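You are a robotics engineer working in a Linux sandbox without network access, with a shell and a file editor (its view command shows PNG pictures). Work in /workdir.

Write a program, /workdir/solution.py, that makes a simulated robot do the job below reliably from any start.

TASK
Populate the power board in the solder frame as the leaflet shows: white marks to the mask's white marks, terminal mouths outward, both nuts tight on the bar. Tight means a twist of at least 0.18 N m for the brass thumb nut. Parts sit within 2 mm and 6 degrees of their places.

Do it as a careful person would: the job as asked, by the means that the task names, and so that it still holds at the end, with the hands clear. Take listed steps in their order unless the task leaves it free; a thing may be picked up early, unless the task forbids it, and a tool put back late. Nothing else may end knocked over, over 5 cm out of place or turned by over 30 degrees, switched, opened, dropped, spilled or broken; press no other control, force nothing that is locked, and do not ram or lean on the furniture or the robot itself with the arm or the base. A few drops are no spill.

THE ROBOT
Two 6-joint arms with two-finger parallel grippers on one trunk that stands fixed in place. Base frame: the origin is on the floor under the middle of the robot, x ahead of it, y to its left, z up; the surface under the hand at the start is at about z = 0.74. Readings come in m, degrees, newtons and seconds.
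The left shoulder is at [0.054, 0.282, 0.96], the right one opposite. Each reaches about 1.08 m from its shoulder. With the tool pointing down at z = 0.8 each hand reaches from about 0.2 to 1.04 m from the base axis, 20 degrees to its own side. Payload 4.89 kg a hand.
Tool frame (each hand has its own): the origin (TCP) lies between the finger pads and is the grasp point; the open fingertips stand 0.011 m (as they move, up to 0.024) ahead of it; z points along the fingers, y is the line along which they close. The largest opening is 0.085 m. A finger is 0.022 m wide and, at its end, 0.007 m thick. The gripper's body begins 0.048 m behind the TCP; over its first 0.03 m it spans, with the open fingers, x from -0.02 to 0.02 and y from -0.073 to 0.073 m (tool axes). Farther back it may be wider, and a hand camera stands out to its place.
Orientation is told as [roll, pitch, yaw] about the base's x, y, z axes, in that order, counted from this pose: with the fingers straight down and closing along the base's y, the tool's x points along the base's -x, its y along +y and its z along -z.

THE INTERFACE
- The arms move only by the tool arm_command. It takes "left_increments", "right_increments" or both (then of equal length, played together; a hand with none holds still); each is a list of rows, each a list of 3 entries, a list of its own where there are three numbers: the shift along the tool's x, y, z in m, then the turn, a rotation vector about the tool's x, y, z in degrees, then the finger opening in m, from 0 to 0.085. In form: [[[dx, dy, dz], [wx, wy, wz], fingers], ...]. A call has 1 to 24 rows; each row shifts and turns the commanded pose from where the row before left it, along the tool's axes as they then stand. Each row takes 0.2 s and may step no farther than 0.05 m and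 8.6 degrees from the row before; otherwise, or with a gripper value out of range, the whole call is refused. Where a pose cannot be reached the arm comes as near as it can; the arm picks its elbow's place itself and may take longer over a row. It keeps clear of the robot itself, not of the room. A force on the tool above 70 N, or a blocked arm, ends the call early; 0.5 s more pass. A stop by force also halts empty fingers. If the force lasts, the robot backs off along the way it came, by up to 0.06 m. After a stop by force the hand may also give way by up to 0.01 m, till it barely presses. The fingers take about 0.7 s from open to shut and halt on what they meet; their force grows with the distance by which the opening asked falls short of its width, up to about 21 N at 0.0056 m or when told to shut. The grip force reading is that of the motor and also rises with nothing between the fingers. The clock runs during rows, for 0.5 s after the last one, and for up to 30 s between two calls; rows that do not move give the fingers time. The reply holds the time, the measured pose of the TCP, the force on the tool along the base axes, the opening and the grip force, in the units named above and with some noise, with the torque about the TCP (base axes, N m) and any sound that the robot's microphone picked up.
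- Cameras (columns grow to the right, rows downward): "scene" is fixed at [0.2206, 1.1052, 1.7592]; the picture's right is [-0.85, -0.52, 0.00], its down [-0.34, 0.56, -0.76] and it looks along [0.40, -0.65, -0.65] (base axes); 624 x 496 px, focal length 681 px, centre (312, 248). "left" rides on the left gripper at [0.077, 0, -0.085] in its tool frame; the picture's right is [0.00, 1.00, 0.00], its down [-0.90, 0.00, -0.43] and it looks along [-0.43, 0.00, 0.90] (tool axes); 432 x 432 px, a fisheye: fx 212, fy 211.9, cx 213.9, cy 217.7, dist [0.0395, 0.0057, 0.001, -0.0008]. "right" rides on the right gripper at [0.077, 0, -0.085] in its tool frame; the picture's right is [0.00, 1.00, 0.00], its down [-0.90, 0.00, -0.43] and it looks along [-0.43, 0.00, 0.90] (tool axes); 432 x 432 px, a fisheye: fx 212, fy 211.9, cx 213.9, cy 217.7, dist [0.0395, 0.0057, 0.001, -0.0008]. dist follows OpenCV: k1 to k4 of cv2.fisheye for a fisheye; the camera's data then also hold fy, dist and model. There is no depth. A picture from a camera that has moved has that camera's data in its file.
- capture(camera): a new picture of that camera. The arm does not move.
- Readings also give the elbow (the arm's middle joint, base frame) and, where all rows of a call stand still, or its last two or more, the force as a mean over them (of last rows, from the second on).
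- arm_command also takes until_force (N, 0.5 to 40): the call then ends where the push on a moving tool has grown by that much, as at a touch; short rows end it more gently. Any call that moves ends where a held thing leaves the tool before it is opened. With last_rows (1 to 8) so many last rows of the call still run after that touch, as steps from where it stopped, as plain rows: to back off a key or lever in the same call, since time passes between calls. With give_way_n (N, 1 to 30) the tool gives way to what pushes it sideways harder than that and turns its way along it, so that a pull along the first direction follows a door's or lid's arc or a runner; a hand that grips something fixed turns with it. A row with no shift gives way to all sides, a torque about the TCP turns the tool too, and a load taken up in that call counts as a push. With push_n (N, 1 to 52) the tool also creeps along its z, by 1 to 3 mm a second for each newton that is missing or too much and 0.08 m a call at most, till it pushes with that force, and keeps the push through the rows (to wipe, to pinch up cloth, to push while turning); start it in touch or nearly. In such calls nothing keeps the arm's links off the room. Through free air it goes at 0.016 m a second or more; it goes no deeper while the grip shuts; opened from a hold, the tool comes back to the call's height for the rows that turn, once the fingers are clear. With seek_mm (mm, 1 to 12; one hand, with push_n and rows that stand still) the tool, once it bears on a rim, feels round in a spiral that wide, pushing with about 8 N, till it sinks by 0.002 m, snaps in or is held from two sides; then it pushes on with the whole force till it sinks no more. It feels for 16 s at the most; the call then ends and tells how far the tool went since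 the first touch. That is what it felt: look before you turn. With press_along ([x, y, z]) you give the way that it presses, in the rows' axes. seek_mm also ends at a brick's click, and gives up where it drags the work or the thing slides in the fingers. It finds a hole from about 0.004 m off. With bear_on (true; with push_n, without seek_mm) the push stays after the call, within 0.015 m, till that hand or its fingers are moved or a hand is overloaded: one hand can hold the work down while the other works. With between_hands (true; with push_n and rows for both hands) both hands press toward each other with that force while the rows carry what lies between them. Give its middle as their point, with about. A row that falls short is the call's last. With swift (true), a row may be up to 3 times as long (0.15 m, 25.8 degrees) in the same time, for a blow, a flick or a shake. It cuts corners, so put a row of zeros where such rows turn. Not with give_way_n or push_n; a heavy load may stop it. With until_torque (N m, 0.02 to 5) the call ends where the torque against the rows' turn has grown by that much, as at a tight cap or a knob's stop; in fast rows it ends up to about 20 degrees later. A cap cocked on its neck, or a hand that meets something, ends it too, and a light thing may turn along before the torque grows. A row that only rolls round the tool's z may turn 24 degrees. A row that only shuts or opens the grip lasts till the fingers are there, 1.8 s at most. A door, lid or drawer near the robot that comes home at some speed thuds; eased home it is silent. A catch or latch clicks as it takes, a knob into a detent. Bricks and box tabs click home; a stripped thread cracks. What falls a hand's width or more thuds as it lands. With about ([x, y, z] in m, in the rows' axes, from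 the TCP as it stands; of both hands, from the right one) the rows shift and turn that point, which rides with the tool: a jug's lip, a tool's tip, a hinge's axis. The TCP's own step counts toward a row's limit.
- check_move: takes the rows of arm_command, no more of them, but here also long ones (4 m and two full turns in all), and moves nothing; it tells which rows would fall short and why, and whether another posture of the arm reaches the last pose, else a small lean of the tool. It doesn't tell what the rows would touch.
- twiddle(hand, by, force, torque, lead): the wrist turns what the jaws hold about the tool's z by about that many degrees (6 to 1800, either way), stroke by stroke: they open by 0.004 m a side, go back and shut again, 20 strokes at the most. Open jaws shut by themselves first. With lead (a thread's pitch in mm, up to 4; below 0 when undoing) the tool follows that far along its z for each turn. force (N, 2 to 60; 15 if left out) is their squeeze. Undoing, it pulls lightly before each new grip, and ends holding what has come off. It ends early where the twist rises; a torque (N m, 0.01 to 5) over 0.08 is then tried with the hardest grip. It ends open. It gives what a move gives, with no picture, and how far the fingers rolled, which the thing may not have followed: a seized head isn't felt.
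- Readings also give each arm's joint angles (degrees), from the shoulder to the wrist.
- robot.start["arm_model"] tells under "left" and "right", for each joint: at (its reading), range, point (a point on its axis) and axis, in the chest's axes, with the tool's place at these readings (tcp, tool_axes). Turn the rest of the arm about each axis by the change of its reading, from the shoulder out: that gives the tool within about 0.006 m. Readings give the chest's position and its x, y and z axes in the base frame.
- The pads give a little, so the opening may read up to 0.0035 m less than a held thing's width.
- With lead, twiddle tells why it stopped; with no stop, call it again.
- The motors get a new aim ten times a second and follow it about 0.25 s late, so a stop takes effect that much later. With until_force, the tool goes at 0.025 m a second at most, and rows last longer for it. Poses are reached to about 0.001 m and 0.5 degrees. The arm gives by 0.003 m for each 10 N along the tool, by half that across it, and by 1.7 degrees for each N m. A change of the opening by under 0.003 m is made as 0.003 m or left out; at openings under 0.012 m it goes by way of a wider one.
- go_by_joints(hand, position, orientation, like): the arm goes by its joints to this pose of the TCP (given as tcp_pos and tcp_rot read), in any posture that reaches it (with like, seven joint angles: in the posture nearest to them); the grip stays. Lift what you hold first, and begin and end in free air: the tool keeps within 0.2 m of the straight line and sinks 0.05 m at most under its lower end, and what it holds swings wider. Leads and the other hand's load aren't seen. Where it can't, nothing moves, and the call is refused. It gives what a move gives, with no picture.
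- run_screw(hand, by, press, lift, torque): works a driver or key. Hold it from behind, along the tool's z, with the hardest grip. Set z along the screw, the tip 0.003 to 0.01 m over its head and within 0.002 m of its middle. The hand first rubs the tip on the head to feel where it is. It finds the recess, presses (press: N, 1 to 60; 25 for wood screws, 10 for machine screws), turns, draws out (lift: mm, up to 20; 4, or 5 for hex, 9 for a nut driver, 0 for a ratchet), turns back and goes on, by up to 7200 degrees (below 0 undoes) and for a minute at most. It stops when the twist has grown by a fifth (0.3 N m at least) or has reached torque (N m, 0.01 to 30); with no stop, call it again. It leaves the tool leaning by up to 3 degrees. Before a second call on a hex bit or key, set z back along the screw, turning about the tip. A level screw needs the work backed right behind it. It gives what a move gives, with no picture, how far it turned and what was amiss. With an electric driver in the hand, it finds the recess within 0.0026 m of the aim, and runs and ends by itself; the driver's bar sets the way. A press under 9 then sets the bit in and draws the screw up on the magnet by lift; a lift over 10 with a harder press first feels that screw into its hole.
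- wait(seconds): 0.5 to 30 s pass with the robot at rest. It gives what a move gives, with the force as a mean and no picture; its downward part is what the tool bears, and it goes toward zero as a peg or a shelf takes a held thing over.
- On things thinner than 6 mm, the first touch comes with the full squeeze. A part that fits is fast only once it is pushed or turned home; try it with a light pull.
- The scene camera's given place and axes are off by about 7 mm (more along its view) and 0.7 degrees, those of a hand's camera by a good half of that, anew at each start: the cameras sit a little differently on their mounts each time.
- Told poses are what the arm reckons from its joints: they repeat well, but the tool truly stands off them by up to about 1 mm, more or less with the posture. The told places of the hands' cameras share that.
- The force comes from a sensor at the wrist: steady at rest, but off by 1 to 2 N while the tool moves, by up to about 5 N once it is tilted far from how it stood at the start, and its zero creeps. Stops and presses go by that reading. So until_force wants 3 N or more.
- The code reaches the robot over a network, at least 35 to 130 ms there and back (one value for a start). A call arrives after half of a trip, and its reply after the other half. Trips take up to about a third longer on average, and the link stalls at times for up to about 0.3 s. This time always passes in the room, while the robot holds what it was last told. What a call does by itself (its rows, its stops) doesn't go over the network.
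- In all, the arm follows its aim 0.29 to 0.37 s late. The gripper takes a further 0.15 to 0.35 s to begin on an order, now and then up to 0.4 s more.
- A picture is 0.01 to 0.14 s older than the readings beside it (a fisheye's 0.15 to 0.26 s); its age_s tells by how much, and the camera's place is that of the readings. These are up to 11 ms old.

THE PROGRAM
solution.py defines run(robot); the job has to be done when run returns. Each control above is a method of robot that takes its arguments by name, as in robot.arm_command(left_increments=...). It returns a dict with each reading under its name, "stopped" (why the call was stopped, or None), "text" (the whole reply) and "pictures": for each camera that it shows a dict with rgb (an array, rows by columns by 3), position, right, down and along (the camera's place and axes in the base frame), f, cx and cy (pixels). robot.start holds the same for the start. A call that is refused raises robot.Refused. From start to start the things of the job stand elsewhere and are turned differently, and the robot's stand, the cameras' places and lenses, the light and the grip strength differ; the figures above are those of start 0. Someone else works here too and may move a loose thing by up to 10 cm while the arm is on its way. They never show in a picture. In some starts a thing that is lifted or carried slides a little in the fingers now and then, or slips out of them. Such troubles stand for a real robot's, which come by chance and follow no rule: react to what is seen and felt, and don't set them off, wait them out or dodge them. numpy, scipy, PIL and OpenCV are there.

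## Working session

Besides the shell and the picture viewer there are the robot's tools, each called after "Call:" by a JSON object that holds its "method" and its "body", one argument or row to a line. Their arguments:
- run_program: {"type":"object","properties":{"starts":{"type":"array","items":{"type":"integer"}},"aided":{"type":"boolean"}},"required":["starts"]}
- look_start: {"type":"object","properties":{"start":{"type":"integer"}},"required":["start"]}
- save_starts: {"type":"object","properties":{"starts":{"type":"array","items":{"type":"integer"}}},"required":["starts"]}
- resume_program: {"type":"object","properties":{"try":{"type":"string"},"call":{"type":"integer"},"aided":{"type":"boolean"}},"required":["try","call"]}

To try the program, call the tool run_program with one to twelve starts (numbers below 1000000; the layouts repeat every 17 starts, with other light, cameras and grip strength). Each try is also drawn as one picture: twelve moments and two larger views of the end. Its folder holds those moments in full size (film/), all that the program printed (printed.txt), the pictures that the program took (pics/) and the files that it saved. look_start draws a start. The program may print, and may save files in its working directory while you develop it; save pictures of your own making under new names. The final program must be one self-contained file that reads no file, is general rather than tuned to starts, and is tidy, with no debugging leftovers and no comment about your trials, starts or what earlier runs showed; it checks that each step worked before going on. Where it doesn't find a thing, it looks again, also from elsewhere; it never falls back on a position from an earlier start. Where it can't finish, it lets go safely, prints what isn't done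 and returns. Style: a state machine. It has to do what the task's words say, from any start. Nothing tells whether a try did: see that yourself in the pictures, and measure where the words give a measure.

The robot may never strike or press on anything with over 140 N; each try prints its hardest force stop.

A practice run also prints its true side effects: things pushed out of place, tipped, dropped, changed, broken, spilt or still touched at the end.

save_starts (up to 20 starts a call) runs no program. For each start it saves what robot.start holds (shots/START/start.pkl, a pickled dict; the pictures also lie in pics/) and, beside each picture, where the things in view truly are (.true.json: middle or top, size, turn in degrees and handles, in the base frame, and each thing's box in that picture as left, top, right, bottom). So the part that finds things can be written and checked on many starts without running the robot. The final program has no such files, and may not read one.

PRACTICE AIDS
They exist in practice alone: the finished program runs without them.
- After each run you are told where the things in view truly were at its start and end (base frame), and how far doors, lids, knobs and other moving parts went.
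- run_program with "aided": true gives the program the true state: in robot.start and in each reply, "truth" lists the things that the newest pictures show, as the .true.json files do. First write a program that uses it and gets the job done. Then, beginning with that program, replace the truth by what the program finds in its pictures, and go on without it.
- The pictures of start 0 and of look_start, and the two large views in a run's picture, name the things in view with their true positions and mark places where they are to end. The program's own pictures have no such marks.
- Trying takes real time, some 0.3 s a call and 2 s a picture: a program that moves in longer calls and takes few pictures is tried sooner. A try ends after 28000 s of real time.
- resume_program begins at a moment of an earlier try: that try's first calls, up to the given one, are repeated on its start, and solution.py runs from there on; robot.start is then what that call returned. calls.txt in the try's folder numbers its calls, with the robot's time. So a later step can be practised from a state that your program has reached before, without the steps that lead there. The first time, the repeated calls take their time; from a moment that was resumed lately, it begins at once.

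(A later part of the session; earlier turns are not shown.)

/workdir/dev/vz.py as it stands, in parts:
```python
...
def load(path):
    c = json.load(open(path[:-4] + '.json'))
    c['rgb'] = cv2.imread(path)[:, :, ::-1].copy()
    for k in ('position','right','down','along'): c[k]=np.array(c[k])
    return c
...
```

```bash
cd /workdir; cat dev/cfg.py; echo ------; cat dev/harness.py; echo ------; cat dev/base.py; echo -----; cat dev/ed.py; echo -----; cat dev/rep.py; echo -----; cat dev/vis.py; echo ----; cat dev/lg.sh; echo ----; cat dev/sum.py
```

```text
CROPS=True
STOP=lambda j,name,rob: j.setbacks>4 or rob.clock>2900 or j.todo and j.step.tries>9
------
# dev harness: records replies, logs states, snapshots the job. MODE in /workdir/dev/cfg.py
import io, os, builtins, traceback, zlib
exec(open('/workdir/dev/base.py').read())
CFG={}; exec(open('/workdir/dev/cfg.py').read(),CFG)
KINDS={k.name:k for k in list(PARTS)+list(LARGE)}
CLS=dict(Job=Job,Arm=Arm,World=World,Thing=Thing,Step=Step,Grips=Grips,View=View)
def _mk(n): return CLS[n].__new__(CLS[n])
class Pk(pickle.Pickler):
    def persistent_id(s,o):
        if isinstance(o,Kind): return ('kind',o.name)
        if isinstance(o,Rec): return ('robot',)
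        if isinstance(o,type) and o.__name__ in CLS: return ('cls',o.__name__)
        if o is _mk: return ('mk',)
    def reducer_override(s,o):
        if type(o).__name__ in CLS and not isinstance(o,type): return _mk,(type(o).__name__,),o.__dict__
        return NotImplemented
def dumps(o): b=io.BytesIO(); Pk(b).dump(o); return zlib.compress(b.getvalue(),1)
def loads(b,robot):
    u=pickle.Unpickler(io.BytesIO(zlib.decompress(b))); u.persistent_load=lambda p: KINDS[p[1]] if p[0]=='kind' else robot if p[0]=='robot' else _mk if p[0]=='mk' else CLS[p[1]]
    return u.load()
class Stop(BaseException): pass
class Refused_(Exception): pass
class Rec:
    def __init__(s,robot,n=0,replay=None):
        s.r,s.n,s.replay=robot,n,replay; s.clock=(robot.start['clock'] if robot else 0); s.truth={}
        s.start=robot.start if robot else replay[0][2]; s.Refused=robot.Refused if robot else Refused_
        s.f=open('calls.pkl','wb') if robot else None
        if robot: s.keep('start',{},s.start)
    def keep(s,name,kw,r):
        r=dict(r); r['pictures']={k:dict(p,rgb=cv2.imencode('.png',np.ascontiguousarray(p['rgb']))[1]) for k,p in (r.get('pictures') or {}).items() if name=='capture'}
        pickle.dump((s.n,name,kw,r),s.f); s.f.flush()
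    def call(s,name,kw):
        if s.replay:
            if s.n+1 not in s.replay or s.replay[s.n+1][0]!=name: raise Stop('diverged at %d'%(s.n+1))
            s.n+=1; r=dict(s.replay[s.n][2]); r['pictures']={k:dict(p,rgb=cv2.imdecode(p['rgb'],1)) for k,p in r['pictures'].items()}
        else:
            r=getattr(s.r,name)(**kw); s.n+=1; s.keep(name,kw,r)
        s.clock=r.get('clock',s.clock); s.last=r
        for t in r.get('truth') or []: s.truth[t['name'],tuple(np.round(t['centre'],2))]=t
        side=[k[:-11] for k in kw if k.endswith('_increments')]
        snd=[l for l in r['text'].split('\n') if 'sound' in l.lower() or 'hear' in l.lower() or 'microph' in l.lower()]
        if side and (r['stopped'] or snd): log('    #%d %s %s F%s %s %s'%(s.n,side[0],{k:v for k,v in kw.items() if 'incr' not in k and k!='press_along'},r[side[0]+'_contact_force'],(r['stopped'] or '')[:170].replace('stopped in ',''),snd or ''))
        return r
    def __getattr__(s,name):
        if name.startswith('__'): raise AttributeError(name)
        return lambda **kw: s.call(name,kw)
LOG=[None]; _print=builtins.print
def log(*a): _print(*a,file=LOG[0],flush=True)
print=log
def mm(v): return (np.array(v)*1000).round(1)
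def six(T): return np.r_[T[:3,3]*1000,np.degrees(cv2.Rodrigues(T[:3,:3])[0].ravel())].round(1)
def tilt(T): return round(float(np.degrees(np.arccos(np.clip(abs(T[2,2]),0,1)))))
def show(t): return '%s@%s z%s x%s m%.2f s%.1f'%(t.kind.name,mm(t.at).round(),t.T[:3,2].round(2),t.T[:3,0].round(2),t.merit,t.sureness)
CROPS=[]
def hook(cls,name,after):
    f=getattr(cls,name)
    def g(self,*a,**k):
        pre=copy.copy(getattr(a[0],'T',None)) if a and isinstance(a[0],Thing) else copy.copy(getattr(self,'grip',None))
        r=f(self,*a,**k); after(self,a,r,pre); return r
    setattr(cls,name,g)
def crop(views,T,kind,text,tools=None):
    if CFG.get('CROPS'):
        for i,v in enumerate(views):
            P=T if tools is None else tools[i]
            CROPS.append(zoom(v,P[:3,3],.065 if kind in PARTS else .3,CFG.get('SIZE',200),[(P,kind.edges+kind.borders)],put(P,[[-.008,0,kind.top]]),True,text))
def h_grip(a,args,r,pre):
    d=a.grip@inv(pre); log('    fit_grip',a.side,len(args[0]),'share %.2f'%r[0],'move',mm(a.grip[:3,3]-pre[:3,3]),six(d)[3:],'off',mm(r[1]),'gap',mm(a.gap))
    crop(args[0],None,a.held.kind,'grip #%d %.2f'%(a.robot.n,r[0]),[v.tool@a.grip if v.arm is a else shift(r[1])@a.held.T for v in args[0]])
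hook(Arm,'fit_grip',h_grip)
hook(Arm,'feel',lambda a,args,r,pre: log('    feel short %.1f'%(r*1000),*args[1:]))
hook(Arm,'shut',lambda a,args,r,pre: log('    shut',r,'gap',mm(a.gap),'width',mm(args[1]),'F',a.force))
hook(World,'confirm',lambda w,a,r,pre:(log('    confirm',r,mm(a[0].at-pre[:3,3])),crop([a[1]],a[0].T,a[0].kind,'confirm %s'%r)))
hook(World,'misplacement',lambda w,a,r,pre:(log('    sits',len(a[2]),r and '%.1fmm %.1fdeg'%(r[0]*1000,r[1]),six(a[0].T@inv(w.frame.T@a[1]))[3:],mm(a[0].at-(w.frame.T@a[1])[:3,3]),'s%.2f'%a[0].sureness),crop(a[2],a[0].T,a[0].kind,'sits')))
hook(World,'fit_large',lambda w,a,r,pre: log('    fit_large',a[0].kind.name,len(a[1]),'%.2f'%r,mm(a[0].at-pre[:3,3]),'yaw %.2f'%wrap(yaw_of(a[0].T)-yaw_of(pre))))
hook(World,'identify',lambda w,a,r,pre:(log('    identify',a[0],mm(a[1][:2]),r and show(r)),r and a[3]==FINE and crop(views_of(a[1],a[2]),r.T,r.kind,'id %.2f s%.1f'%(r.merit,r.sureness))))
hook(Job,'seat',lambda j,a,r,pre: log('    seat',r,'off',mm((j.arm.T-a[0])[:3,3]),'F',j.arm.force,'tilt',tilt(j.arm.T)))
hook(Job,'plan',lambda j,a,r,pre: r=='pick' and log('    plan',j.arm.side,'tilt',tilt(j.thing.T@j.grip.tools[0]),'w',mm(j.grip.widths),'merit',j.grip.merits.round(2),'spot',None if j.spot is None else mm(j.spot[:3,3])))
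hook(Job,'calibrate',lambda j,a,r,pre: log('    mounts',*[(six(x.mount),x.cast) for x in j.arms.values()],'leaflet',mm(j.world.leaflet[:3,3]),'station',j.station,*['\n      '+show(t) for t in j.world.things if t.kind in LARGE]))
STATES='calibrate survey find_frame choose look plan pick look_again carry inspect hand_over put_in check straighten put_aside set_down take_nut tighten find_dropped recover finish'.split()+CFG.get('MORE',[])
SNAP=[None]; COUNT={}
def wrap_state(name):
    f=getattr(Job,name)
    def g(j):
        rob=j.arms['left'].robot; COUNT[name]=COUNT.get(name,0)+1
        if SNAP[0]: pickle.dump((rob.n,name,dumps(j)),SNAP[0]); SNAP[0].flush()
        if CFG.get('STOP') and CFG['STOP'](j,name,rob): raise Stop('stop rule')
        log('#%d t%.0f %s %s%s'%(rob.n,rob.clock,name.upper(),j.thing.kind.name if j.thing and name!='choose' else j.todo and j.step.kind.name,' (aside)'*j.aside))
        return f(j)
    setattr(Job,name,g)
for _n in STATES: wrap_state(_n)
def stream(p):
    f=open(p,'rb')
    while True:
        try: yield pickle.load(f)
        except EOFError: return
def snapshot(rundir,n,robot,state=None):
    return loads([b for k,s,b in stream(f'/workdir/runs/{rundir}/snaps.pkl') if k==n and state in(None,s)][0],robot)
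def drive(j):
    try: j.run()
    except Stop as e: log('STOP',e)
    except Exception: log(traceback.format_exc()); _print(traceback.format_exc()[-700:])
def run(robot):
    LOG[0]=open('log.txt','w'); SNAP[0]=open('snaps.pkl','wb'); t0=time.time(); c0=time.process_time()
    if robot.start['clock']>0.5:
        d,n,*s=CFG['RESUME']; rec=Rec(robot,n); j=snapshot(d,n,rec,*s)
        if CFG.get('TWEAK'): CFG['TWEAK'](j,globals())
    else: rec=Rec(robot); j=Job(rec)
    drive(j)
    if CROPS: pickle.dump([cv2.imencode('.png',c)[1] for c in CROPS],open('crops.pkl','wb'))
    _print('left',[s.kind.name for s in j.todo],'setbacks',j.setbacks,{k:v for k,v in COUNT.items() if k in('survey','find_frame','look_again','inspect','hand_over','put_aside','find_dropped','straighten','set_down')},'real %.0f cpu %.0f'%(time.time()-t0,time.process_time()-c0))
def replay(rundir,n=0,state=None):
    calls={k:(name,kw,r) for k,name,kw,r in stream(f'/workdir/runs/{rundir}/calls.pkl')}; calls[0]=calls[min(calls)]
    rec=Rec(None,n,calls); return snapshot(rundir,n,rec,state)
_sp=Arm.spin
def _spin(a,poses,slowly=False,**o):
    M=a.torque[2]; r=_sp(a,poses,slowly,**o)
    if a.opening==0: log('    spin',len(poses),o.get('until_torque'),'stop' if r else '-','gap',mm(a.gap),'F',a.force,'Mz %.2f'%(a.torque[2]-M),'z %.1f'%(a.T[2,3]*1000),'tilt',tilt(a.T))
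    return r
Arm.spin=_spin
------
import glob, pickle, sys, json, time
for _f in sorted(glob.glob('/workdir/src/[a-y]_*.py')): exec(compile(open(_f).read(), _f, 'exec'))
np.set_printoptions(precision=3,suppress=True,linewidth=170)
def save(p, im): cv2.imwrite(p, np.ascontiguousarray(np.clip(im,0,255).astype(np.uint8)[:, :, ::-1]))
def tile(ims, n):
    ims=[np.clip(i,0,255).astype(np.uint8) for i in ims]
    h=max(i.shape[0] for i in ims); w=max(i.shape[1] for i in ims)
    ims=[np.pad(i,((0,h-i.shape[0]),(0,w-i.shape[1]),(0,0))) for i in ims]
    while len(ims)%n: ims.append(np.zeros_like(ims[0]))
    return np.vstack([np.hstack(ims[i:i+n]) for i in range(0,len(ims),n)])
def ortho(v,T,w,h,res):
    u,vv=np.meshgrid((np.arange(w)-(w-1)/2)*res,-(np.arange(h)-(h-1)/2)*res)
    return v.read(v.rgb,v.project(put(T,np.stack([u,vv,0*u],-1))),cv2.INTER_CUBIC)
def zoom(v,at,size=0.06,n=300,things=(),marks=(),free=False,text=None):
    """virtual pinhole crop; things = [(T,pieces)]"""
    at=np.array(at,float); a=unit(at-v.eye); up=Z if abs(a[2])<0.97 else X
    ex=unit(np.cross(a,up)); ey=np.cross(a,ex); res=size/n
    u,w=np.meshgrid((np.arange(n)-(n-1)/2)*res,(np.arange(n)-(n-1)/2)*res)
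    uv=v.project(at+u[...,None]*ex+w[...,None]*ey); im=v.read(v.rgb,uv,cv2.INTER_CUBIC)
    if free: im[~v.clear(uv)]=im[~v.clear(uv)]*0.7+[0,0,70]
    im=np.clip(im,0,255).astype(np.uint8).copy(); D=np.linalg.norm(at-v.eye)
    def px(P): q=P-v.eye; return np.c_[q@ex,q@ey]/(q@a)[:,None]*D/res+(n-1)/2
    for T,pcs in things:
        for p in pcs:
            for q in px(put(T,p.edges(put(inv(T),v.eye))[0])): cv2.circle(im,(int(q[0]*8),int(q[1]*8)),5,(0,255,0),-1,cv2.LINE_AA,3)
    if len(marks):
        for q in px(np.array(marks)): cv2.circle(im,(int(q[0]*8),int(q[1]*8)),16,(255,0,255),1,cv2.LINE_AA,3)
    if text: cv2.putText(im,text,(3,12),0,0.4,(255,255,0),1,cv2.LINE_AA)
    return im
def own(c,he,gap=0.085,margin=2):
    v=View(c,he); tool=v.told@inv(pose(LENS_AXES,LENS))
    return v.without([put(tool,p) for p in gripper_pieces(gap)[:11]],margin)
Border.edges=lambda s,eye:(s.points[:16*(unit(eye-s.points[8])@s.normal>.2)],)
-----
def sub(f,a,b,n=1):
    f='/workdir/src/'+[x for x in __import__('os').listdir('/workdir/src') if x.startswith(f+'_')][0]
    s=open(f).read(); assert s.count(a)>=1,(f,a); assert n==0 or s.count(a)==n,(f,a,s.count(a)); open(f,'w').write(s.replace(a,b))
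-----
# replay a run offline (robot replies as recorded) and show the log: rep.py RUN FROMCALL [TOCALL] [grep]
import sys,re
exec(open('/workdir/dev/harness.py').read()); LOG[0]=io.StringIO(); CFG['CROPS']=True
to=int(sys.argv[3]) if len(sys.argv)>3 else 1e9
rd=sys.argv[1]; n0=int(sys.argv[2])
CFG.pop('STOP',0)
snaps=[(k,s) for k,s,b in stream(f'/workdir/runs/{rd}/snaps.pkl') if n0<=k<to]
calls={k:(name,kw,r) for k,name,kw,r in stream(f'/workdir/runs/{rd}/calls.pkl')}; calls[0]=calls[min(calls)]
want=sys.argv[5].split(',') if len(sys.argv)>5 else None
for k,s,b in stream(f'/workdir/runs/{rd}/snaps.pkl'):
    if n0<=k<to and (s in want if want else s not in('choose','plan','carry','look_again')):
        j=loads(b,Rec(None,k,calls))
        try: log('   ->',getattr(j,s)())
        except (Stop,Setback) as e: log('STOP',e)
for l in LOG[0].getvalue().split('\n'):
    if re.search(sys.argv[4] if len(sys.argv)>4 else '.',l): _print(l[:170])
if CROPS: save('/workdir/v/a.png',tile(CROPS[:48],8))
-----
# loose replay of vision states: vis.py 'states' 'kinds regex' RUN...   (motion is taken from the record)
import sys,re
exec(open('/workdir/dev/harness.py').read()); LOG[0]=io.StringIO(); CFG.pop('STOP',0); CFG['CROPS']=True
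NAMES={'transformer':TRANSFORMER,'large':BIG,'choke':CHOKE,'film':FILM,'purple':PURPLE,'relay':RELAY,'terminal':TERMINAL,'nut':NUT}
def truth(S):
    TR={}
    for f in glob.glob(f'/workdir/shots/{S%17}/pics/*.true.json'):
        for t in json.load(open(f))['things']:
            for n,k in NAMES.items():
                if n in t['name']: TR[tuple(t['centre'])]=(k,np.array(t['centre']),t['tilt'])
    return list(TR.values())
_look=Arm.look
def look(a):
    rob=a.robot; arms={a.side:a,a.partner.side:a.partner}
    while True:
        if rob.n+1 not in rob.replay or rob.n+1>END[0]: raise Stop('end')
        name,kw,r=rob.replay[rob.n+1]
        if name=='capture': return _look(arms[kw['camera']])
        rob.n+=1
        for s in arms:
            if s+'_increments' in kw: arms[s].note(r); arms[s].aim=arms[s].T
END=[0]
def loose():
    Arm.look=look; Arm.travel=lambda *a,**k:None; Arm.park=lambda a:None
    global choose_gazes
    def pictures(j,target,distance,count,sides=SIDES,facing=None):
        vs=[j.arms['left'].look() for _ in range(count)]; return vs
    Job.pictures=pictures
def snaps(rd):
    calls={k:(name,kw,r) for k,name,kw,r in stream(f'/workdir/runs/{rd}/calls.pkl')}; calls[0]=calls[min(calls)]
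    S=list(stream(f'/workdir/runs/{rd}/snaps.pkl'))
    for i,(k,s,b) in enumerate(S):
        END[0]=S[i+1][0] if i+1<len(S) else 1e9
        yield k,s,(lambda: loads(b,Rec(None,k,calls)))
def middle(t): return put(t.T,[0,0,(t.kind.corners[:,2].min()+t.kind.top)/2])
if __name__=='__main__':
  loose(); RES=[]
  hook(World,'identify',lambda w,a,r,pre: RES.append((a,r)))
  for rd in sys.argv[3:]:
    TR=truth(int(rd.split('start')[1]))
    for k,s,get in snaps(rd):
        if s not in sys.argv[1].split(','): continue
        j=get(); RES.clear(); n0=len(CROPS)
        if s=='look' and not re.search(sys.argv[2],j.thing.kind.name): continue
        try: nxt=getattr(j,s)()
        except (Stop,Setback) as e: nxt=str(e)
        out=[]
        for a,r in RES:
            near=min(TR,key=lambda t:np.linalg.norm((t[1]-a[1])[:2])); d=np.linalg.norm((near[1]-a[1])[:2])
            if r is None:
                if d<.02: out.append(f'MISS-{near[0].name[:5]}')
                continue
            e=(middle(r)-near[1])*1000
            bad=near[0] is not r.kind or np.linalg.norm(e)>3
            if s=='look' or bad: out.append('%s%s m%.2f s%.1f%s'%(r.kind.name[:5],'' if a[3]==FINE else '~',r.merit,min(r.sureness,2),(' new' if d>.03 else ' WRONG-'+near[0].name[:5] if near[0] is not r.kind else ' ERR%s'%e.round()) if bad else ''))
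        if s!='look': out.append('missing '+','.join(t[0].name[:5] for t in TR if all(np.linalg.norm((t[1]-x.at)[:2])>.015 for x in j.world.things if x.kind in PARTS))+' n=%d'%len(j.world.loose_parts()))
        _print(rd[2:].replace('start',''),k,s,'->',nxt,'|',' | '.join(out))
  if CROPS: save('/workdir/v/a.png',tile(CROPS[:48],8))
----
#!/bin/bash
# short log: lg.sh RUN [from-call] [to-call]
awk -v a=${2:-0} -v b=${3:-99999} '/^#/{n=substr($1,2)+0} n>=a&&n<=b' /workdir/runs/$1/log.txt | sed -E 's/ row [0-9]+ \((left|right) hand\): / /; s/the force on the tool changed by as much as was asked.*/touch/; s/; the commanded pose.*//; s/large capacitor/big/g; s/ capacitor//g; s/off \[0\. 0\. 0\.\] //; s/ +/ /g; s/\[ /[/g; s/ \]/]/g' | grep -v -E "identify.*None|until_force.*touch|CARRY|CHOOSE|LOOK_AGAIN|PLAN " | cut -c1-140
----
# one-line story of a run: kinds in order with unusual states
import sys,re
AB=dict(CALIBRATE='CAL',SURVEY='SURVEY',FIND_FRAME='FINDFRAME',LOOK='l',PICK='p',INSPECT='INSP',HAND_OVER='h',PUT_IN='i',CHECK='c',STRAIGHTEN='STR',PUT_ASIDE='ASIDE',SET_DOWN='SETDOWN',TAKE_NUT='n',TIGHTEN='t',FIND_DROPPED='DROPPED',RECOVER='RECOVER',FINISH='FINISH')
for r in sys.argv[1:]:
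    out=[]; last=None
    for l in open(f'/workdir/runs/{r}/log.txt'):
        m=re.match(r'#(\d+) t(\d+) (\w+) (.*)',l)
        if m:
            n,t,s,k=m.groups(); k=k.replace('large capacitor','big').replace(' capacitor','').replace('transformer','trafo').replace('terminal','term').replace(' (aside)','*')
            if s=='CHOOSE': last=None
            if s in AB:
                if k!=last: out.append(f' |{k}#{n} '); last=k
                out.append(AB[s] if len(AB[s])==1 else f' {AB[s]}#{n} ')
        elif l.startswith(('Setback','STOP','Traceback','Not done')) or 'thud' in l or 'Error' in l: out.append(' <'+l.strip()[:90]+'> ')
        elif 'seat False' in l: out.append('!')
        elif 'shut False' in l or 'confirm False' in l: out.append('?')
    print(r,'t',t,re.sub(' +',' ',''.join(out)),'\n')
```

```bash
cd /workdir; for s in 0 1 2 4 5 6; do python dev/sum.py 021_start$s | cut -c1-1500; done
```

```text
021_start0 t 1905  |board#0 CAL#0 |board#52 lpic |mask#73 l |big*#80 lp ASIDE#95 |mask#101 lpic |choke#124 lpic |big#147 lphic STR#189 c |big#201 lp ASIDE#216 lph SETDOWN#252 ASIDE#252 lph SETDOWN#289 ASIDE#289 lphic |film#339 lphic |film#383 lphic |trafo#427 lpic |purple#451 lp ASIDE#474 lphic |purple#524 lphic |term#565 lphic |term#609 lphic |relay#652 lpic |relay#675 lpic |bar#707 lpiclp?lpi! FINDFRAME#768 <Setback in state find_frame: the bar slipped out> DROPPED#769 |bar#776 l |bar#782 SURVEY#782 |bar#814 SURVEY#814 |bar#846 l |bar#852 l <STOP stop rule>  

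021_start1 t 1840  |board#0 CAL#0 |board#51 lpic |mask#72 lpic |choke#96 lpic |big#125 lphic STR#174 c |choke#186 l |relay#194 l |big#202 lphic |film#249 lphic |film#292 lphic |trafo#330 lpic |purple#354 lphic |purple#402 lphic |term#443 lphic |term#486 lphic |relay#528 lp ASIDE#544 lphic |relay#587 lpic |bar#610 lpiclpiclpic |nut#689 lpintc |nut#758 lpintc |nut#836 FINISH#836  

021_start2 t 535  |board#0 CAL#0 |board#51 lpic |mask#79 lpic |choke#101 lpiclp?lp?l |big#159 l |big#167 l |relay#175 l |relay#184 SURVEY#184 |big#217 l <STOP stop rule>  

021_start4 t 1704  |board#0 CAL#0 |board#51 lpic |mask#72 lpic |choke#95 lpic |big#120 lp ASIDE#141 <Setback in state put_aside: the large capacitor slipped out> DROPPED#142 |big#149 lphic |relay#199 l |relay#207 l |relay#215 l |relay#225 SURVEY#225 |big#258 lp ASIDE#277 lphic STR#326 c |film#338 lp ASIDE#354 lphic |film#403 lphic |trafo#447 lp ASIDE#462 lpic |purple#491 l |purple#504 l |purple#521 l |purple#540 lphic |purple#587 l |purple#606 l |purple#625 l |purple#643 l |purple#661 l |purple#679 l |purple#698 l |purple#711 l |purple#727 l <STOP stop rule>  

021_start5 t 1792  |board#0 CAL#0 |board#51 lpic |mask#72 lpic |choke#94 lp ASIDE#110 lpic |big#140 lpic STR#182 c |big#194 lphic |film#236 lp ASIDE#252 lp?l |film#277 lphic |film#319 lphic |trafo#357 lpic |purple#380 lphic |purple#423 lphic STR#465 c |term#477 lphic |term#520 lphic |relay#562 lpic |relay#592 lpic |bar#616 lpic |nut#638 l |nut#646 lpinttc |nut#724 l |nut#732 l |nut#740 l |nut#748 lpinttttc |nut#840 FINISH#840  

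021_start6 t 2871  |board#0 CAL#0 |board#51 lpic |mask#77 lp ASIDE#91 l |mask#104 lpic |choke#124 lpic |big#147 lphic STR#194 c |big#208 lphic |film#251 lp ASIDE#266 lphic |film#317 lphic |trafo#360 l |trafo#368 lp SETDOWN#392 ASIDE#392 lpic |purple#425 lphic STR#477 c |purple#489 lphic |term#536 lphiclpic |term#610 lphic |relay#654 lpic |relay#678 lphic |bar#716 lpic |nut#737 lpinttttttc |nut#936 lpinttcl |nut#1037 SURVEY#1037 |nut#1069 SURVEY#1069 |nut#1102 SURVEY#1102 |nut#1134 SURVEY#1134 |nut#1166 SURVEY#1166 |nut#1198 SURVEY#1198 |nut#1230 SURVEY#1230 <STOP stop rule>  
```

```bash
cd /workdir; bash dev/lg.sh 021_start6 737 1040 | grep -v "until_torque" | cut -c1-120
```

```text
#737 t1573 LOOK nut
 identify brass [620. 232.] nut@[619. 232. 750.] z[-0. -0. 1.] x[1. -0.06 0.] m1.85 s0.9
 plan left tilt 12 w [26.] merit [1.21] spot None
#745 t1589 PICK nut
 confirm True [0.1 0. 0.]
 feel short 0.3
 shut True gap 25.9 width 26.0 F [-0.3 0.3 0.4]
 fit_grip left 1 share 1.00 move [-0.5 0.2 0.6] [0.2 -3.2 -0.] gap 25.9
#752 t1613 PUT_IN nut
 fit_grip left 1 share 0.90 move [-0. 0. -0.] [0. -0. 0.] gap 25.9
 fit_large mask 1 0.85 [-0.5 -0.5 -0.4] yaw -0.06
 feel short 0.1
 seat True off [1. 0.5 -1.4] F [0. 0.3 -1.6] tilt 11
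#758 t1623 TAKE_NUT nut
 confirm True [-0.4 -0.1 -0.3]
 feel short -0.4
 spin 10 0.12 stop gap 25.9 F [-1.6 1.2 1.] Mz 0.00 z 823.1 tilt 20
#766 t1636 TIGHTEN nut
 spin 8 0.2 - gap 25.6 F [-3.4 2.2 0.4] Mz 0.01 z 822.8 tilt 20
 spin 10 0.12 - gap 25.3 F [-2.7 4.5 1.5] Mz -0.06 z 824.1 tilt 20
 spin 10 0.12 - gap 25.3 F [-6.3 7.7 1.1] Mz -0.05 z 822.3 tilt 20
 spin 10 0.12 - gap 25.3 F [-5. 9.6 1.2] Mz -0.14 z 822.9 tilt 20
 spin 10 0.12 - gap 25.3 F [-6.2 10.7 -0.3] Mz 0.05 z 822.4 tilt 20
 spin 10 0.12 - gap 25.3 F [-4.7 9.8 4.8] Mz -0.13 z 823.3 tilt 20
 spin 10 0.12 - gap 25.3 F [-3.6 9.4 -1.1] Mz -0.02 z 820.4 tilt 20
 spin 10 0.12 - gap 25.3 F [-4. 9.5 4.1] Mz 0.03 z 823.4 tilt 20
 spin 10 0.12 - gap 25.3 F [-2.4 7.3 -0.3] Mz 0.01 z 820.0 tilt 20
 spin 10 0.12 stop gap 25.3 F [1.3 -0.7 0.9] Mz -0.10 z 823.1 tilt 20
#806 t1756 TIGHTEN nut
 spin 8 0.2 - gap 25.3 F [6.1 1.1 0.8] Mz 0.07 z 820.9 tilt 20
 spin 10 0.12 - gap 25.3 F [2.8 3.5 2.2] Mz 0.12 z 821.7 tilt 20
 spin 10 0.12 stop gap 25.3 F [0.2 -0.9 0.9] Mz 0.05 z 820.4 tilt 20
#818 t1787 TIGHTEN nut
 spin 8 0.2 - gap 25.6 F [5.1 0.8 0.1] Mz 0.01 z 820.9 tilt 20
 spin 10 0.12 stop gap 25.9 F [-1.4 0.1 0.3] Mz -0.05 z 820.8 tilt 20
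#826 t1806 TIGHTEN nut
 spin 8 0.2 - gap 25.6 F [4.1 1.6 0.2] Mz 0.10 z 820.2 tilt 20
 spin 10 0.12 - gap 25.3 F [-0.4 4.7 2.] Mz 0.08 z 821.3 tilt 20
 spin 10 0.12 - gap 25.3 F [-0.7 5.8 -5.3] Mz 0.08 z 818.5 tilt 20
 spin 10 0.12 - gap 25.3 F [-2.6 6. 3.9] Mz -0.02 z 821.9 tilt 20
 spin 10 0.12 - gap 25.3 F [-1.9 5.3 -1.8] Mz 0.00 z 817.8 tilt 20
 spin 10 0.12 - gap 25.3 F [-2.4 5.4 2.9] Mz -0.02 z 820.4 tilt 20
 spin 10 0.12 - gap 25.3 F [-2.7 5.5 -0.1] Mz 0.04 z 818.0 tilt 20
 spin 10 0.12 - gap 25.3 F [-4.4 4.7 2.5] Mz 0.01 z 820.1 tilt 20
 spin 10 0.12 stop gap 25.3 F [-1. 0.3 -0.3] Mz -0.10 z 817.3 tilt 20
#862 t1923 TIGHTEN nut
 spin 8 0.2 - gap 25.3 F [0.3 2.3 0.] Mz 0.01 z 818.2 tilt 20
 spin 10 0.12 - gap 25.6 F [-1.2 3.2 1.1] Mz 0.09 z 818.4 tilt 20
 spin 10 0.12 - gap 25.6 F [-2.1 -0.4 0.3] Mz -0.01 z 817.9 tilt 20
 spin 10 0.12 - gap 25.6 F [1.5 2.6 -0.4] Mz 0.03 z 818.5 tilt 20
 spin 10 0.12 - gap 25.6 F [0.8 1.7 0.7] Mz 0.27 z 817.9 tilt 20
 spin 10 0.12 - gap 25.6 F [1.2 0.8 -0.1] Mz 0.29 z 818.2 tilt 20
 spin 10 0.12 - gap 25.6 F [1.6 0.8 -0.5] Mz 0.29 z 817.7 tilt 20
 spin 10 0.12 - gap 25.6 F [1.3 1.5 0.9] Mz 0.32 z 817.9 tilt 20
 spin 10 0.12 - gap 25.3 F [1.8 1. -0.3] Mz 0.25 z 818.0 tilt 20
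 spin 10 0.12 - gap 25.3 F [1.9 1.4 -0.1] Mz 0.25 z 817.7 tilt 20
 spin 10 0.12 - gap 25.3 F [-0.5 1.8 0.6] Mz 0.20 z 817.9 tilt 20
 spin 10 0.12 - gap 25.3 F [1.2 1.7 0.2] Mz 0.21 z 818.1 tilt 20
 spin 10 0.12 - gap 25.3 F [1. 0.1 0.9] Mz 0.20 z 817.7 tilt 20
 spin 10 0.12 - gap 25.3 F [1.1 0.6 0.] Mz 0.18 z 818.5 tilt 20
 spin 10 0.12 - gap 25.3 F [1.4 0.4 0.] Mz 0.16 z 818.2 tilt 20
 spin 10 0.12 stop gap 25.3 F [1.2 0.6 -0.6] Mz -0.11 z 818.0 tilt 20
#926 t2114 TIGHTEN nut
 spin 8 0.2 stop gap 25.6 F [-0.6 -0.9 -0.7] Mz -0.03 z 817.9 tilt 20
 spin 8 None - gap 25.6 F [-0.8 1.5 0.1] Mz 0.23 z 818.0 tilt 20
#935 t2133 CHECK nut
 fit_large mask 1 0.87 [-0.1 -0.1 -0.1] yaw -0.08
 sits 1 0.8mm 1.7deg [-0.9 1.4 0.2] [0.2 0.1 -0.8] s0.91
#936 t2133 LOOK nut
 identify brass [642. 298.] nut@[642. 298. 750.] z[-0. 0. 1.] x[1. -0.04 0.] m2.03 s1.4
 plan left tilt 1 w [26.] merit [1.21] spot None
#944 t2150 PICK nut
 confirm True [-0.2 -0.2 -0.]
 feel short -0.1
 shut True gap 25.6 width 26.0 F [0.4 -0.1 -1.8]
 fit_grip left 1 share 0.96 move [-0. 0. 0.] [-0. 0.1 0.] gap 25.6
#951 t2172 PUT_IN nut
 fit_grip left 1 share 0.91 move [0. 0. 0.] [-0. 0. 0.] gap 25.6
 fit_large mask 1 0.88 [-0.1 -0.3 0.4] yaw -0.08
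 feel short -0.3
 seat True off [-0.4 0.8 -1.8] F [0.4 1.1 -2.1] tilt 0
#957 t2182 TAKE_NUT nut
 confirm True [0.3 0.2 -0.3]
 feel short 0.1
 spin 31 0.12 - gap 25.3 F [3.4 2.8 1.6] Mz 0.02 z 824.9 tilt 0
 spin 31 0.12 - gap 25.3 F [2.1 4.4 0.] Mz 0.01 z 823.5 tilt 0
 spin 31 0.12 - gap 25.3 F [0.8 6.3 -0.2] Mz 0.00 z 823.1 tilt 0
 spin 31 0.12 - gap 25.3 F [2.4 8.9 -0.3] Mz 0.02 z 821.9 tilt 0
 spin 31 0.12 - gap 25.3 F [-0.4 7.6 -1.5] Mz 0.02 z 820.7 tilt 0
 spin 31 0.12 - gap 25.3 F [3.1 9.6 -0.1] Mz 0.03 z 820.4 tilt 0
 spin 31 0.12 - gap 25.3 F [1.4 10.3 -1.2] Mz 0.05 z 819.3 tilt 0
 spin 31 0.12 - gap 25.3 F [-3. 2.6 -0.3] Mz 0.22 z 818.5 tilt 1
 spin 31 0.12 - gap 25.3 F [-0.4 0.5 -1.7] Mz 0.19 z 818.9 tilt 0
 spin 31 0.12 stop gap 25.3 F [1.5 0.1 -2.] Mz -0.13 z 819.3 tilt 0
#1001 t2299 TIGHTEN nut
 spin 8 0.2 - gap 25.6 F [0.7 0.7 -1.1] Mz 0.24 z 819.2 tilt 0
 spin 31 0.12 - gap 25.3 F [0.8 0.1 -1.3] Mz 0.11 z 819.3 tilt 0
 spin 31 0.12 stop gap 25.6 F [0.5 0.1 -1.7] Mz -0.07 z 819.4 tilt 0
#1013 t2329 TIGHTEN nut
 spin 8 0.2 stop gap 25.3 F [0.5 0.1 -1.9] Mz -0.16 z 819.3 tilt 0
 spin 8 None - gap 25.9 F [0.5 -0.2 -1.6] Mz 0.20 z 819.4 tilt 0
#1022 t2348 CHECK nut
 fit_large mask 1 0.93 [-0.2 -0.2 0.3] yaw -0.12
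 sits 1 2.4mm 0.6deg [-0.3 -0.5 -0.] [-0.1 0.7 -2.3] s1.13
 fit_large mask 3 0.91 [0.6 -0.2 0.5] yaw 0.10
 sits 3 2.0mm 2.4deg [-2. 1.4 -0.2] [0.2 0.8 -1.8] s0.72
#1029 t2361 LOOK nut
#1037 t2374 SURVEY nut
 fit_large mask 4 0.90 [0.1 0.2 0.3] yaw 0.04
 fit_large foam 4 0.59 [-2.5 -0.5 -0.7] yaw -2.31
 fit_large foam 4 0.75 [0.1 2. 1.1] yaw 2.84
```

```bash
cd /workdir; bash dev/lg.sh 021_start5 638 840 | grep -v "until_torque" | cut -c1-120; echo; bash dev/lg.sh 021_start1 689 840 | grep -E "spin|TIGHT|sits" | cut -c1-120
```

```text
#638 t1332 LOOK nut
 identify brass [704. 188.] nut@[703. 189. 751.] z[-0.41 0.85 0.33] x[0.9 0.44 0.01] m1.26 s0.1
#646 t1347 LOOK nut
 identify brass [722. -18.] nut@[721. -18. 751.] z[-0. 0. 1.] x[1. 0. 0.] m1.81 s1.3
 plan left tilt 4 w [26.] merit [1.21] spot None
#654 t1364 PICK nut
 confirm True [-0.3 -0.7 -0.2]
 feel short 0.1
 shut True gap 25.8 width 26.0 F [0.6 0.3 0.9]
 fit_grip left 1 share 0.74 move [-0.1 -0. -0.1] [-0. 0.1 -0.] gap 25.8
#662 t1399 PUT_IN nut
 fit_grip left 1 share 0.93 move [-0.4 -0.2 0.9] [0. 3.2 -0.1] gap 25.8
 fit_large mask 1 0.93 [-0. -1. 0.8] yaw -0.01
 feel short 5.9
 feel short 5.8 8.0
 #668 left {'push_n': 8, 'seek_mm': 3} F[0.9, 0.8, 0.8] it sank and bears again, or is held from two sides
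 seat True off [0.4 0.9 -3.2] F [0.9 0.8 0.8] tilt 4
#670 t1412 TAKE_NUT nut
 confirm True [0.3 0.1 -0.3]
 feel short 0.0
 spin 31 0.12 - gap 25.2 F [-2.8 3.1 3.7] Mz 0.04 z 824.7 tilt 0
 spin 31 0.12 - gap 25.2 F [3. 4.7 0.1] Mz 0.05 z 822.4 tilt 0
 spin 31 0.12 - gap 25.2 F [4. 8.3 3.4] Mz 0.01 z 823.6 tilt 0
 spin 31 0.12 - gap 25.2 F [4. 7.9 0.] Mz 0.05 z 820.8 tilt 0
 spin 31 0.12 - gap 25.2 F [3.9 6.6 1.3] Mz 0.03 z 820.7 tilt 0
 spin 31 0.12 - gap 25.2 F [4.1 8.3 0.] Mz 0.04 z 819.5 tilt 0
 spin 31 0.12 - gap 25.2 F [3.3 6.6 1.3] Mz 0.04 z 819.7 tilt 1
 spin 31 0.12 stop gap 25.2 F [0.1 0.1 1.4] Mz -0.03 z 818.7 tilt 0
#706 t1508 TIGHTEN nut
 spin 8 0.2 - gap 25.2 F [-3. -0.2 0.1] Mz 0.18 z 819.1 tilt 0
 spin 31 0.12 stop gap 25.8 F [-0.7 0.8 0.1] Mz -0.10 z 819.3 tilt 0
#714 t1530 TIGHTEN nut
 spin 8 0.2 stop gap 25.2 F [0.2 0.4 0.] Mz -0.01 z 819.2 tilt 0
 spin 8 None - gap 25.2 F [-3.3 0.6 0.4] Mz 0.02 z 819.0 tilt 0
#723 t1546 CHECK nut
 fit_large mask 1 0.91 [0.6 0.7 -0.2] yaw 0.14
 sits 1 1.0mm 0.6deg [-0.5 -0.3 0.1] [-0.5 -0.3 -0.9] s1.12
#724 t1546 LOOK nut
 identify brass [704. 188.] nut@[704. 188. 750.] z[-0.21 0.96 0.16] x[0.96 0.18 0.21] m1.24 s0.0
#732 t1561 LOOK nut
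 identify brass [704. 188.] nut@[703. 189. 751.] z[-0.51 0.84 0.21] x[0.86 0.48 0.18] m1.21 s0.2
#740 t1576 LOOK nut
 identify brass [704. 188.] nut@[703. 189. 751.] z[-0.55 0.81 0.18] x[0.82 0.5 0.27] m1.19 s0.2
#748 t1592 LOOK nut
 identify brass [704. 188.] nut@[704. 187. 751.] z[0. -0. 1.] x[1. -0.02 -0.] m1.88 s1.4
 plan right tilt 4 w [26.] merit [1.21] spot None
#757 t1620 PICK nut
 confirm True [0.2 -0.3 -0.3]
 feel short -0.1
 shut True gap 25.2 width 26.0 F [0.6 0.7 1.2]
 fit_grip right 1 share 1.00 move [-0.6 -0. -0.2] [0. 1.7 -0.] gap 25.2
#764 t1633 PUT_IN nut
 fit_grip right 1 share 0.97 move [-0. -0. -0.1] [-0. -0.1 0.] gap 25.2
 fit_large mask 1 0.86 [-0.2 -0.5 -0.1] yaw 0.17
 feel short 0.5
 seat True off [0. 0.4 -1.] F [-0.1 0.3 0.3] tilt 2
#770 t1643 TAKE_NUT nut
 confirm True [0.5 0.6 -0.3]
 feel short -0.2
 spin 31 0.12 - gap 25.2 F [-1.2 -0.2 2.6] Mz 0.02 z 824.1 tilt 0
 spin 31 0.12 - gap 25.2 F [-0.4 -0.4 2.7] Mz 0.01 z 823.4 tilt 0
 spin 31 0.12 - gap 25.2 F [-0.6 -0.6 2.7] Mz 0.01 z 822.7 tilt 0
 spin 31 0.12 stop gap 25.2 F [0.6 0.5 0.3] Mz -0.01 z 822.4 tilt 0
#790 t1690 TIGHTEN nut
 spin 8 0.2 - gap 25.5 F [-1.2 -2.9 1.1] Mz 0.00 z 822.7 tilt 0
 spin 31 0.12 - gap 25.2 F [-2.1 1.4 0.4] Mz 0.01 z 821.0 tilt 1
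 spin 31 0.12 - gap 25.2 F [0.1 -0.4 0.4] Mz -0.01 z 820.5 tilt 0
 spin 31 0.12 - gap 25.2 F [-0.5 0.4 -0.1] Mz 0.01 z 819.5 tilt 0
 spin 31 0.12 - gap 25.2 F [-1.5 0.4 0.2] Mz 0.19 z 819.0 tilt 0
 spin 31 0.12 stop gap 25.5 F [0. -0.2 0.1] Mz -0.03 z 819.1 tilt 0
#814 t1746 TIGHTEN nut
 spin 8 0.2 - gap 25.8 F [-0.2 -0.1 -0.2] Mz 0.15 z 819.0 tilt 0
 spin 31 0.12 stop gap 25.2 F [0. -0.6 0.1] Mz -0.01 z 819.5 tilt 0
#822 t1761 TIGHTEN nut
 spin 8 0.2 - gap 25.8 F [-2.2 -2. 0.7] Mz 0.15 z 819.3 tilt 0
 spin 31 0.12 stop gap 25.2 F [0.1 0. 0.4] Mz -0.09 z 819.6 tilt 0
#830 t1775 TIGHTEN nut
 spin 8 0.2 stop gap 25.5 F [-0.4 0.2 0.1] Mz -0.05 z 819.2 tilt 0
 spin 8 None - gap 25.5 F [-2.7 -0.5 0.7] Mz 0.20 z 818.9 tilt 0
#839 t1792 CHECK nut
 fit_large mask 1 0.81 [0.9 0.3 0.3] yaw -0.05
 sits 1 1.2mm 0.8deg [0.3 -0.7 -0.2] [-0.3 0.1 -1.2] s1.09
#840 t1792 FINISH nut

 spin 31 0.12 - gap 25.6 F [-1.2 0.1 1.3] Mz 0.01 z 824.5 tilt 0
 spin 31 0.12 - gap 25.2 F [-5.8 0.3 -0.2] Mz 0.03 z 823.3 tilt 0
 spin 31 0.12 - gap 25.2 F [-2.4 1.5 -1.3] Mz 0.04 z 821.9 tilt 0
 spin 31 0.12 - gap 25.2 F [-2.7 2.3 1.9] Mz 0.01 z 822.3 tilt 0
 spin 31 0.12 - gap 25.2 F [-1. 3. -0.8] Mz 0.04 z 820.0 tilt 0
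 spin 31 0.12 - gap 25.2 F [-1.1 2.9 1.] Mz 0.01 z 819.9 tilt 0
 spin 31 0.12 - gap 25.2 F [-3.3 2.4 -1.1] Mz -0.01 z 818.9 tilt 0
 spin 31 0.12 stop gap 25.2 F [-2.2 1.1 -1.] Mz -0.10 z 819.2 tilt 0
#748 t1628 TIGHTEN nut
 spin 8 0.2 stop gap 25.6 F [-0.7 -0.5 -1.4] Mz -0.07 z 818.9 tilt 0
 spin 8 None - gap 25.2 F [-5.5 -0.5 -0.9] Mz 0.08 z 818.9 tilt 1
 sits 1 1.1mm 0.6deg [-0.6 0.1 -0.1] [-0.1 -0.2 -1.] s0.72
 spin 31 0.12 - gap 25.2 F [-3.1 2.7 0.] Mz 0.02 z 824.3 tilt 0
 spin 31 0.12 - gap 25.2 F [1.7 0.8 1.4] Mz 0.02 z 823.5 tilt 0
 spin 31 0.12 - gap 25.2 F [-0.3 -0.5 3.5] Mz 0.03 z 822.9 tilt 0
 spin 31 0.12 - gap 25.2 F [-1.3 -0.2 2.] Mz 0.02 z 821.9 tilt 0
 spin 31 0.12 - gap 25.2 F [-0.4 -0.1 2.2] Mz 0.01 z 821.3 tilt 0
 spin 31 0.12 - gap 25.2 F [-3.5 1.8 2.6] Mz 0.04 z 820.8 tilt 0
 spin 31 0.12 - gap 25.2 F [-1.2 -0.5 -0.8] Mz 0.01 z 818.5 tilt 0
 spin 31 0.12 - gap 25.2 F [-1.1 -0.5 0.1] Mz 0.03 z 818.6 tilt 0
 spin 31 0.12 stop gap 26.0 F [-1.1 -1. -0.6] Mz -0.08 z 819.5 tilt 0
#820 t1809 TIGHTEN nut
 spin 8 0.2 stop gap 25.6 F [-1.2 -0.3 -0.2] Mz -0.07 z 819.1 tilt 0
 spin 8 None - gap 25.6 F [-0.6 -0.4 -0.3] Mz 0.27 z 819.3 tilt 0
 sits 1 2.8mm 0.7deg [-0.4 0.6 0.] [-0.3 -0.3 -2.8] s0.99
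 sits 3 1.5mm 1.9deg [-1.4 -1.3 0.1] [0.5 0.1 -1.4] s0.57
```

```bash
cd /workdir; grep -l twiddle dev/*.py runs/*/calls.txt 2>/dev/null | head; ls runs/021_start5; ls runs
```

```text
dev/exp4.py
runs/009_start0/calls.txt
runs/010_start0/calls.txt
runs/011_start0/calls.txt
calls.pkl
calls.txt
crops.pkl
film
film.png
log.txt
pics
printed.txt
snaps.pkl
solution.py
002_start0
003_start0
004_start0
005_start0
006_start0
007_start0
008_start0
009_start0
010_start0
011_start0
012_start0
012_start1
012_start2
013_start0
014_start0
015_start0
016_start0
017_start0
018_start0
019_start0
020_start0
020_start1
020_start2
020_start4
020_start5
020_start6
021_start0
021_start1
021_start2
021_start4
021_start5
021_start6
```

```bash
cd /workdir; for r in 009 010 011; do echo == $r; grep -n twiddle runs/${r}_start0/calls.txt | cut -c1-250; done; tail -30 runs/011_start0/printed.txt | cut -c1-330
```

```text
== 009
133:133 257.7 s twiddle
135:135 310.1 s twiddle
137:137 362.4 s twiddle
139:139 423.5 s twiddle
== 010
133:133 257.7 s twiddle
135:135 310.1 s twiddle
137:137 362.4 s twiddle
153:153 435.7 s twiddle
== 011
133:133 257.7 s twiddle
135:135 310.1 s twiddle
137:137 362.4 s twiddle
4 0.1 gap 26.0 -> 26.0 turned 21.8 [ 0.09  0.   -0.1 ] [ 0.  -0.2 -0.2] stopped in row 7 (left hand): the torque grew by the amount asked; the
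4 0.2 gap 26.0 -> 25.2 turned 22.8 [ 0.13  0.01 -0.15] [-0.3 -0.7  0. ] stopped in row 7 (left hand): the torque grew by the amount asked; the
4 0.25 gap 25.6 -> 25.2 turned 29.2 [ 0.07 -0.02 -0.07] [-0.6 -0.3 -0.1] stopped in row 9 (left hand): the torque grew by the amount asked; the
4 0.3 gap 25.2 -> 25.6 turned 93.7 [0.09 0.03 0.23] [ 0.2 -0.8  0. ] 
4 0.4 gap 25.2 -> 25.2 turned 93.4 [0.12 0.05 0.2 ] [ 0.5 -1.2  0.3] 
4 0.5 gap 25.2 -> 25.2 turned 93.5 [0.13 0.   0.18] [-0.1 -0.9  0.1] 
4 0.7 gap 25.2 -> 25.2 turned 93.9 [ 0.1  -0.12  0.15] [ 1.4 -4.3 -0.1] 
1 0.2 gap 25.2 -> 25.2 turned 4.2 [ 0.03  0.   -0.15] [ 0.   0.  -0.2] stopped in row 6 (left hand): the torque grew by the amount asked; the
1 0.3 gap 25.2 -> 26.0 turned 23.3 [0.05 0.05 0.06] [-5.   1.4  1.2] 
1 0.4 gap 25.6 -> 26.0 turned 23.1 [0.06 0.09 0.06] [-4.7  0.5  0.1] 
8 0.3 gap 25.6 -> 25.6 turned -91.7 [-0.02  0.03 -0.2 ] [-1.5 -7.2 -0.1] 
8 0.5 gap 25.6 -> 25.6 turned -91.0 [ 0.01  0.07 -0.19] [-1.6 -9.8 -0.3] 
8 0.7 gap 25.6 -> 25.6 turned -90.5 [-0.01  0.08 -0.21] [-6.1 -8.7  1.1] 
```

```bash
cd /workdir; cat > dev/t17.py <<'E'
import pickle,sys,numpy as np
def stream(p):
    f=open(p,'rb')
    while True:
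        try: yield pickle.load(f)
        except EOFError: return
for rd in sys.argv[1:]:
    g={'left':[],'right':[]}
    for k,name,kw,r in stream(f'runs/{rd}/calls.pkl'):
        for s in g:
            if s+'_increments' in kw and kw[s+'_increments'][-1][2]==0 and .024<r[s+'_finger_gap']<.027: g[s].append(r[s+'_grip_force'])
    print(rd,{s:(len(v),np.round(np.percentile(v,[5,50,95]),1)) for s,v in g.items() if v})
E
python dev/t17.py 021_start{0,1,2,4,5,6}; python - <<'E'
import json,glob
d=json.load(open(glob.glob('/workdir/shots/0/pics/*scene*.true.json')[0]))
print([k for k in d]); print([t for t in d['things'] if 'nut' in t['name'] or 'frame' in t['name']])
E
sed -n 1,200p dev/exp4.py | cut -c1-200 | tail -40
```

```text
021_start0 {'left': (34, array([20.5, 20.8, 21.2])), 'right': (30, array([20.2, 20.6, 21.4]))}
021_start1 {'left': (68, array([22.3, 22.8, 23.3])), 'right': (11, array([22.5, 22.9, 23.1]))}
021_start2 {}
021_start4 {'left': (21, array([20.3, 20.7, 21.2])), 'right': (9, array([20.3, 20.9, 21.3]))}
021_start5 {'left': (70, array([23.3, 23.7, 24.3])), 'right': (48, array([23.4, 23.9, 24.3]))}
021_start6 {'left': (142, array([27.3, 27.8, 28.4])), 'right': (20, array([27.4, 27.8, 28.3]))}
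['time_s', 'things']
[{'name': 'solder frame', 'centre': [0.895, 0.1, 0.769], 'size': [0.284, 0.168, 0.059], 'yaw': -90.0, 'tilt': 0, 'foot_top_z': [0.74, 0.799], 'box': [225, 190, 352, 286]}]
exec(open('/workdir/dev/x.py').read())
def extra(a): print([l for l in a.text.split('\n') if not l.startswith(('left_','right_','chest'))])
def run(robot):
    L,R=Arm(robot,'left'),Arm(robot,'right')
    Tbar=flat(.752,.111,.749,-91); pcs=[Body(block((-137,137),(-8,8),(-5,5)))]
    L.opening=0.05; L.travel(tool_pose([.78,.111,.86],[0,0,0]),still=1); v=own(snap(L,'bar'),heL,0.05)
    L.travel(tool_pose([.76,.111,.84],[0,0,90]),still=1); v2=own(snap(L,'bar'),heL,0.05)
    x,sh=fit_outline([v,v2],pcs,lambda x,k:Tbar@twist(x),[.003,.003,.001,1e-4,1e-4,.03]); Tbar=Tbar@twist(x); print(x,sh)
    G=grasp([0,0,-.005],[0,1,0],0,.016)
    T=pick(L,Tbar@G,.016,'bar'); inh=inv(T)@Tbar; L.load=put(inh,block((-.137,.137),(-.008,.008),(-.009,.005))); v=own(snap(L,'bar held'),heL,0.016)
    x,sh=fit_outline([v],pcs,lambda x,k:L.T@inh@twist(x),[.003,.001,.001,1e-4,.03,.003]); print(x,sh)
    G=Tf@shift(0,-.044,.0373+.005)@inv(inh)
    lower(L,G,0.04,'bar',steps=(.028,.025,.023,.022,.021,.020,.018,.015,.01,.005,.002,0,-.001,-.002,-.003)); leave(L,.016,'bar'); L.load=np.zeros((0,3))
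    L.opening=0.05; L.travel(tool_pose([.85,.17,.88],[0,0,0]),still=1); snap(L,'bar in')
    Tn=flat(.7165,.235,.74,-90); pcs=[Body(drum(13,6,16),(0.3,0,-1))]
    vs=[]
    for yw in (0,90):
        L.travel(tool_pose([.7165,.235,.83],[0,0,yw]),still=1); vs.append(own(snap(L,'nut'),heL,0.05))
    x,sh=fit_outline(vs,pcs,lambda x,k:Tn@twist(x),[.003,.003,.002,1e-4,1e-4,1e-4]); Tn=Tn@twist(x); print(x,sh)
    G=grasp([0,0,.005],[-1,0,0],0,.026)
    T=pick(L,Tn@G,.026,'nut'); inh=inv(T)@Tn
    G=Tf@shift(-.128,-.044,.0473)@inv(inh)
    lower(L,G,0.03,'nut',steps=(.016,.014,.013,.012,.011,.010,.009,.008,.007,.006,.005,.004,.002,0,-.001,-.002))
    for k in range(4):
        L.note(robot.twiddle(hand='left',by=720,lead=0.8,torque=0.25)); st(L,'tw'); extra(L); snap(L,'tw')
```

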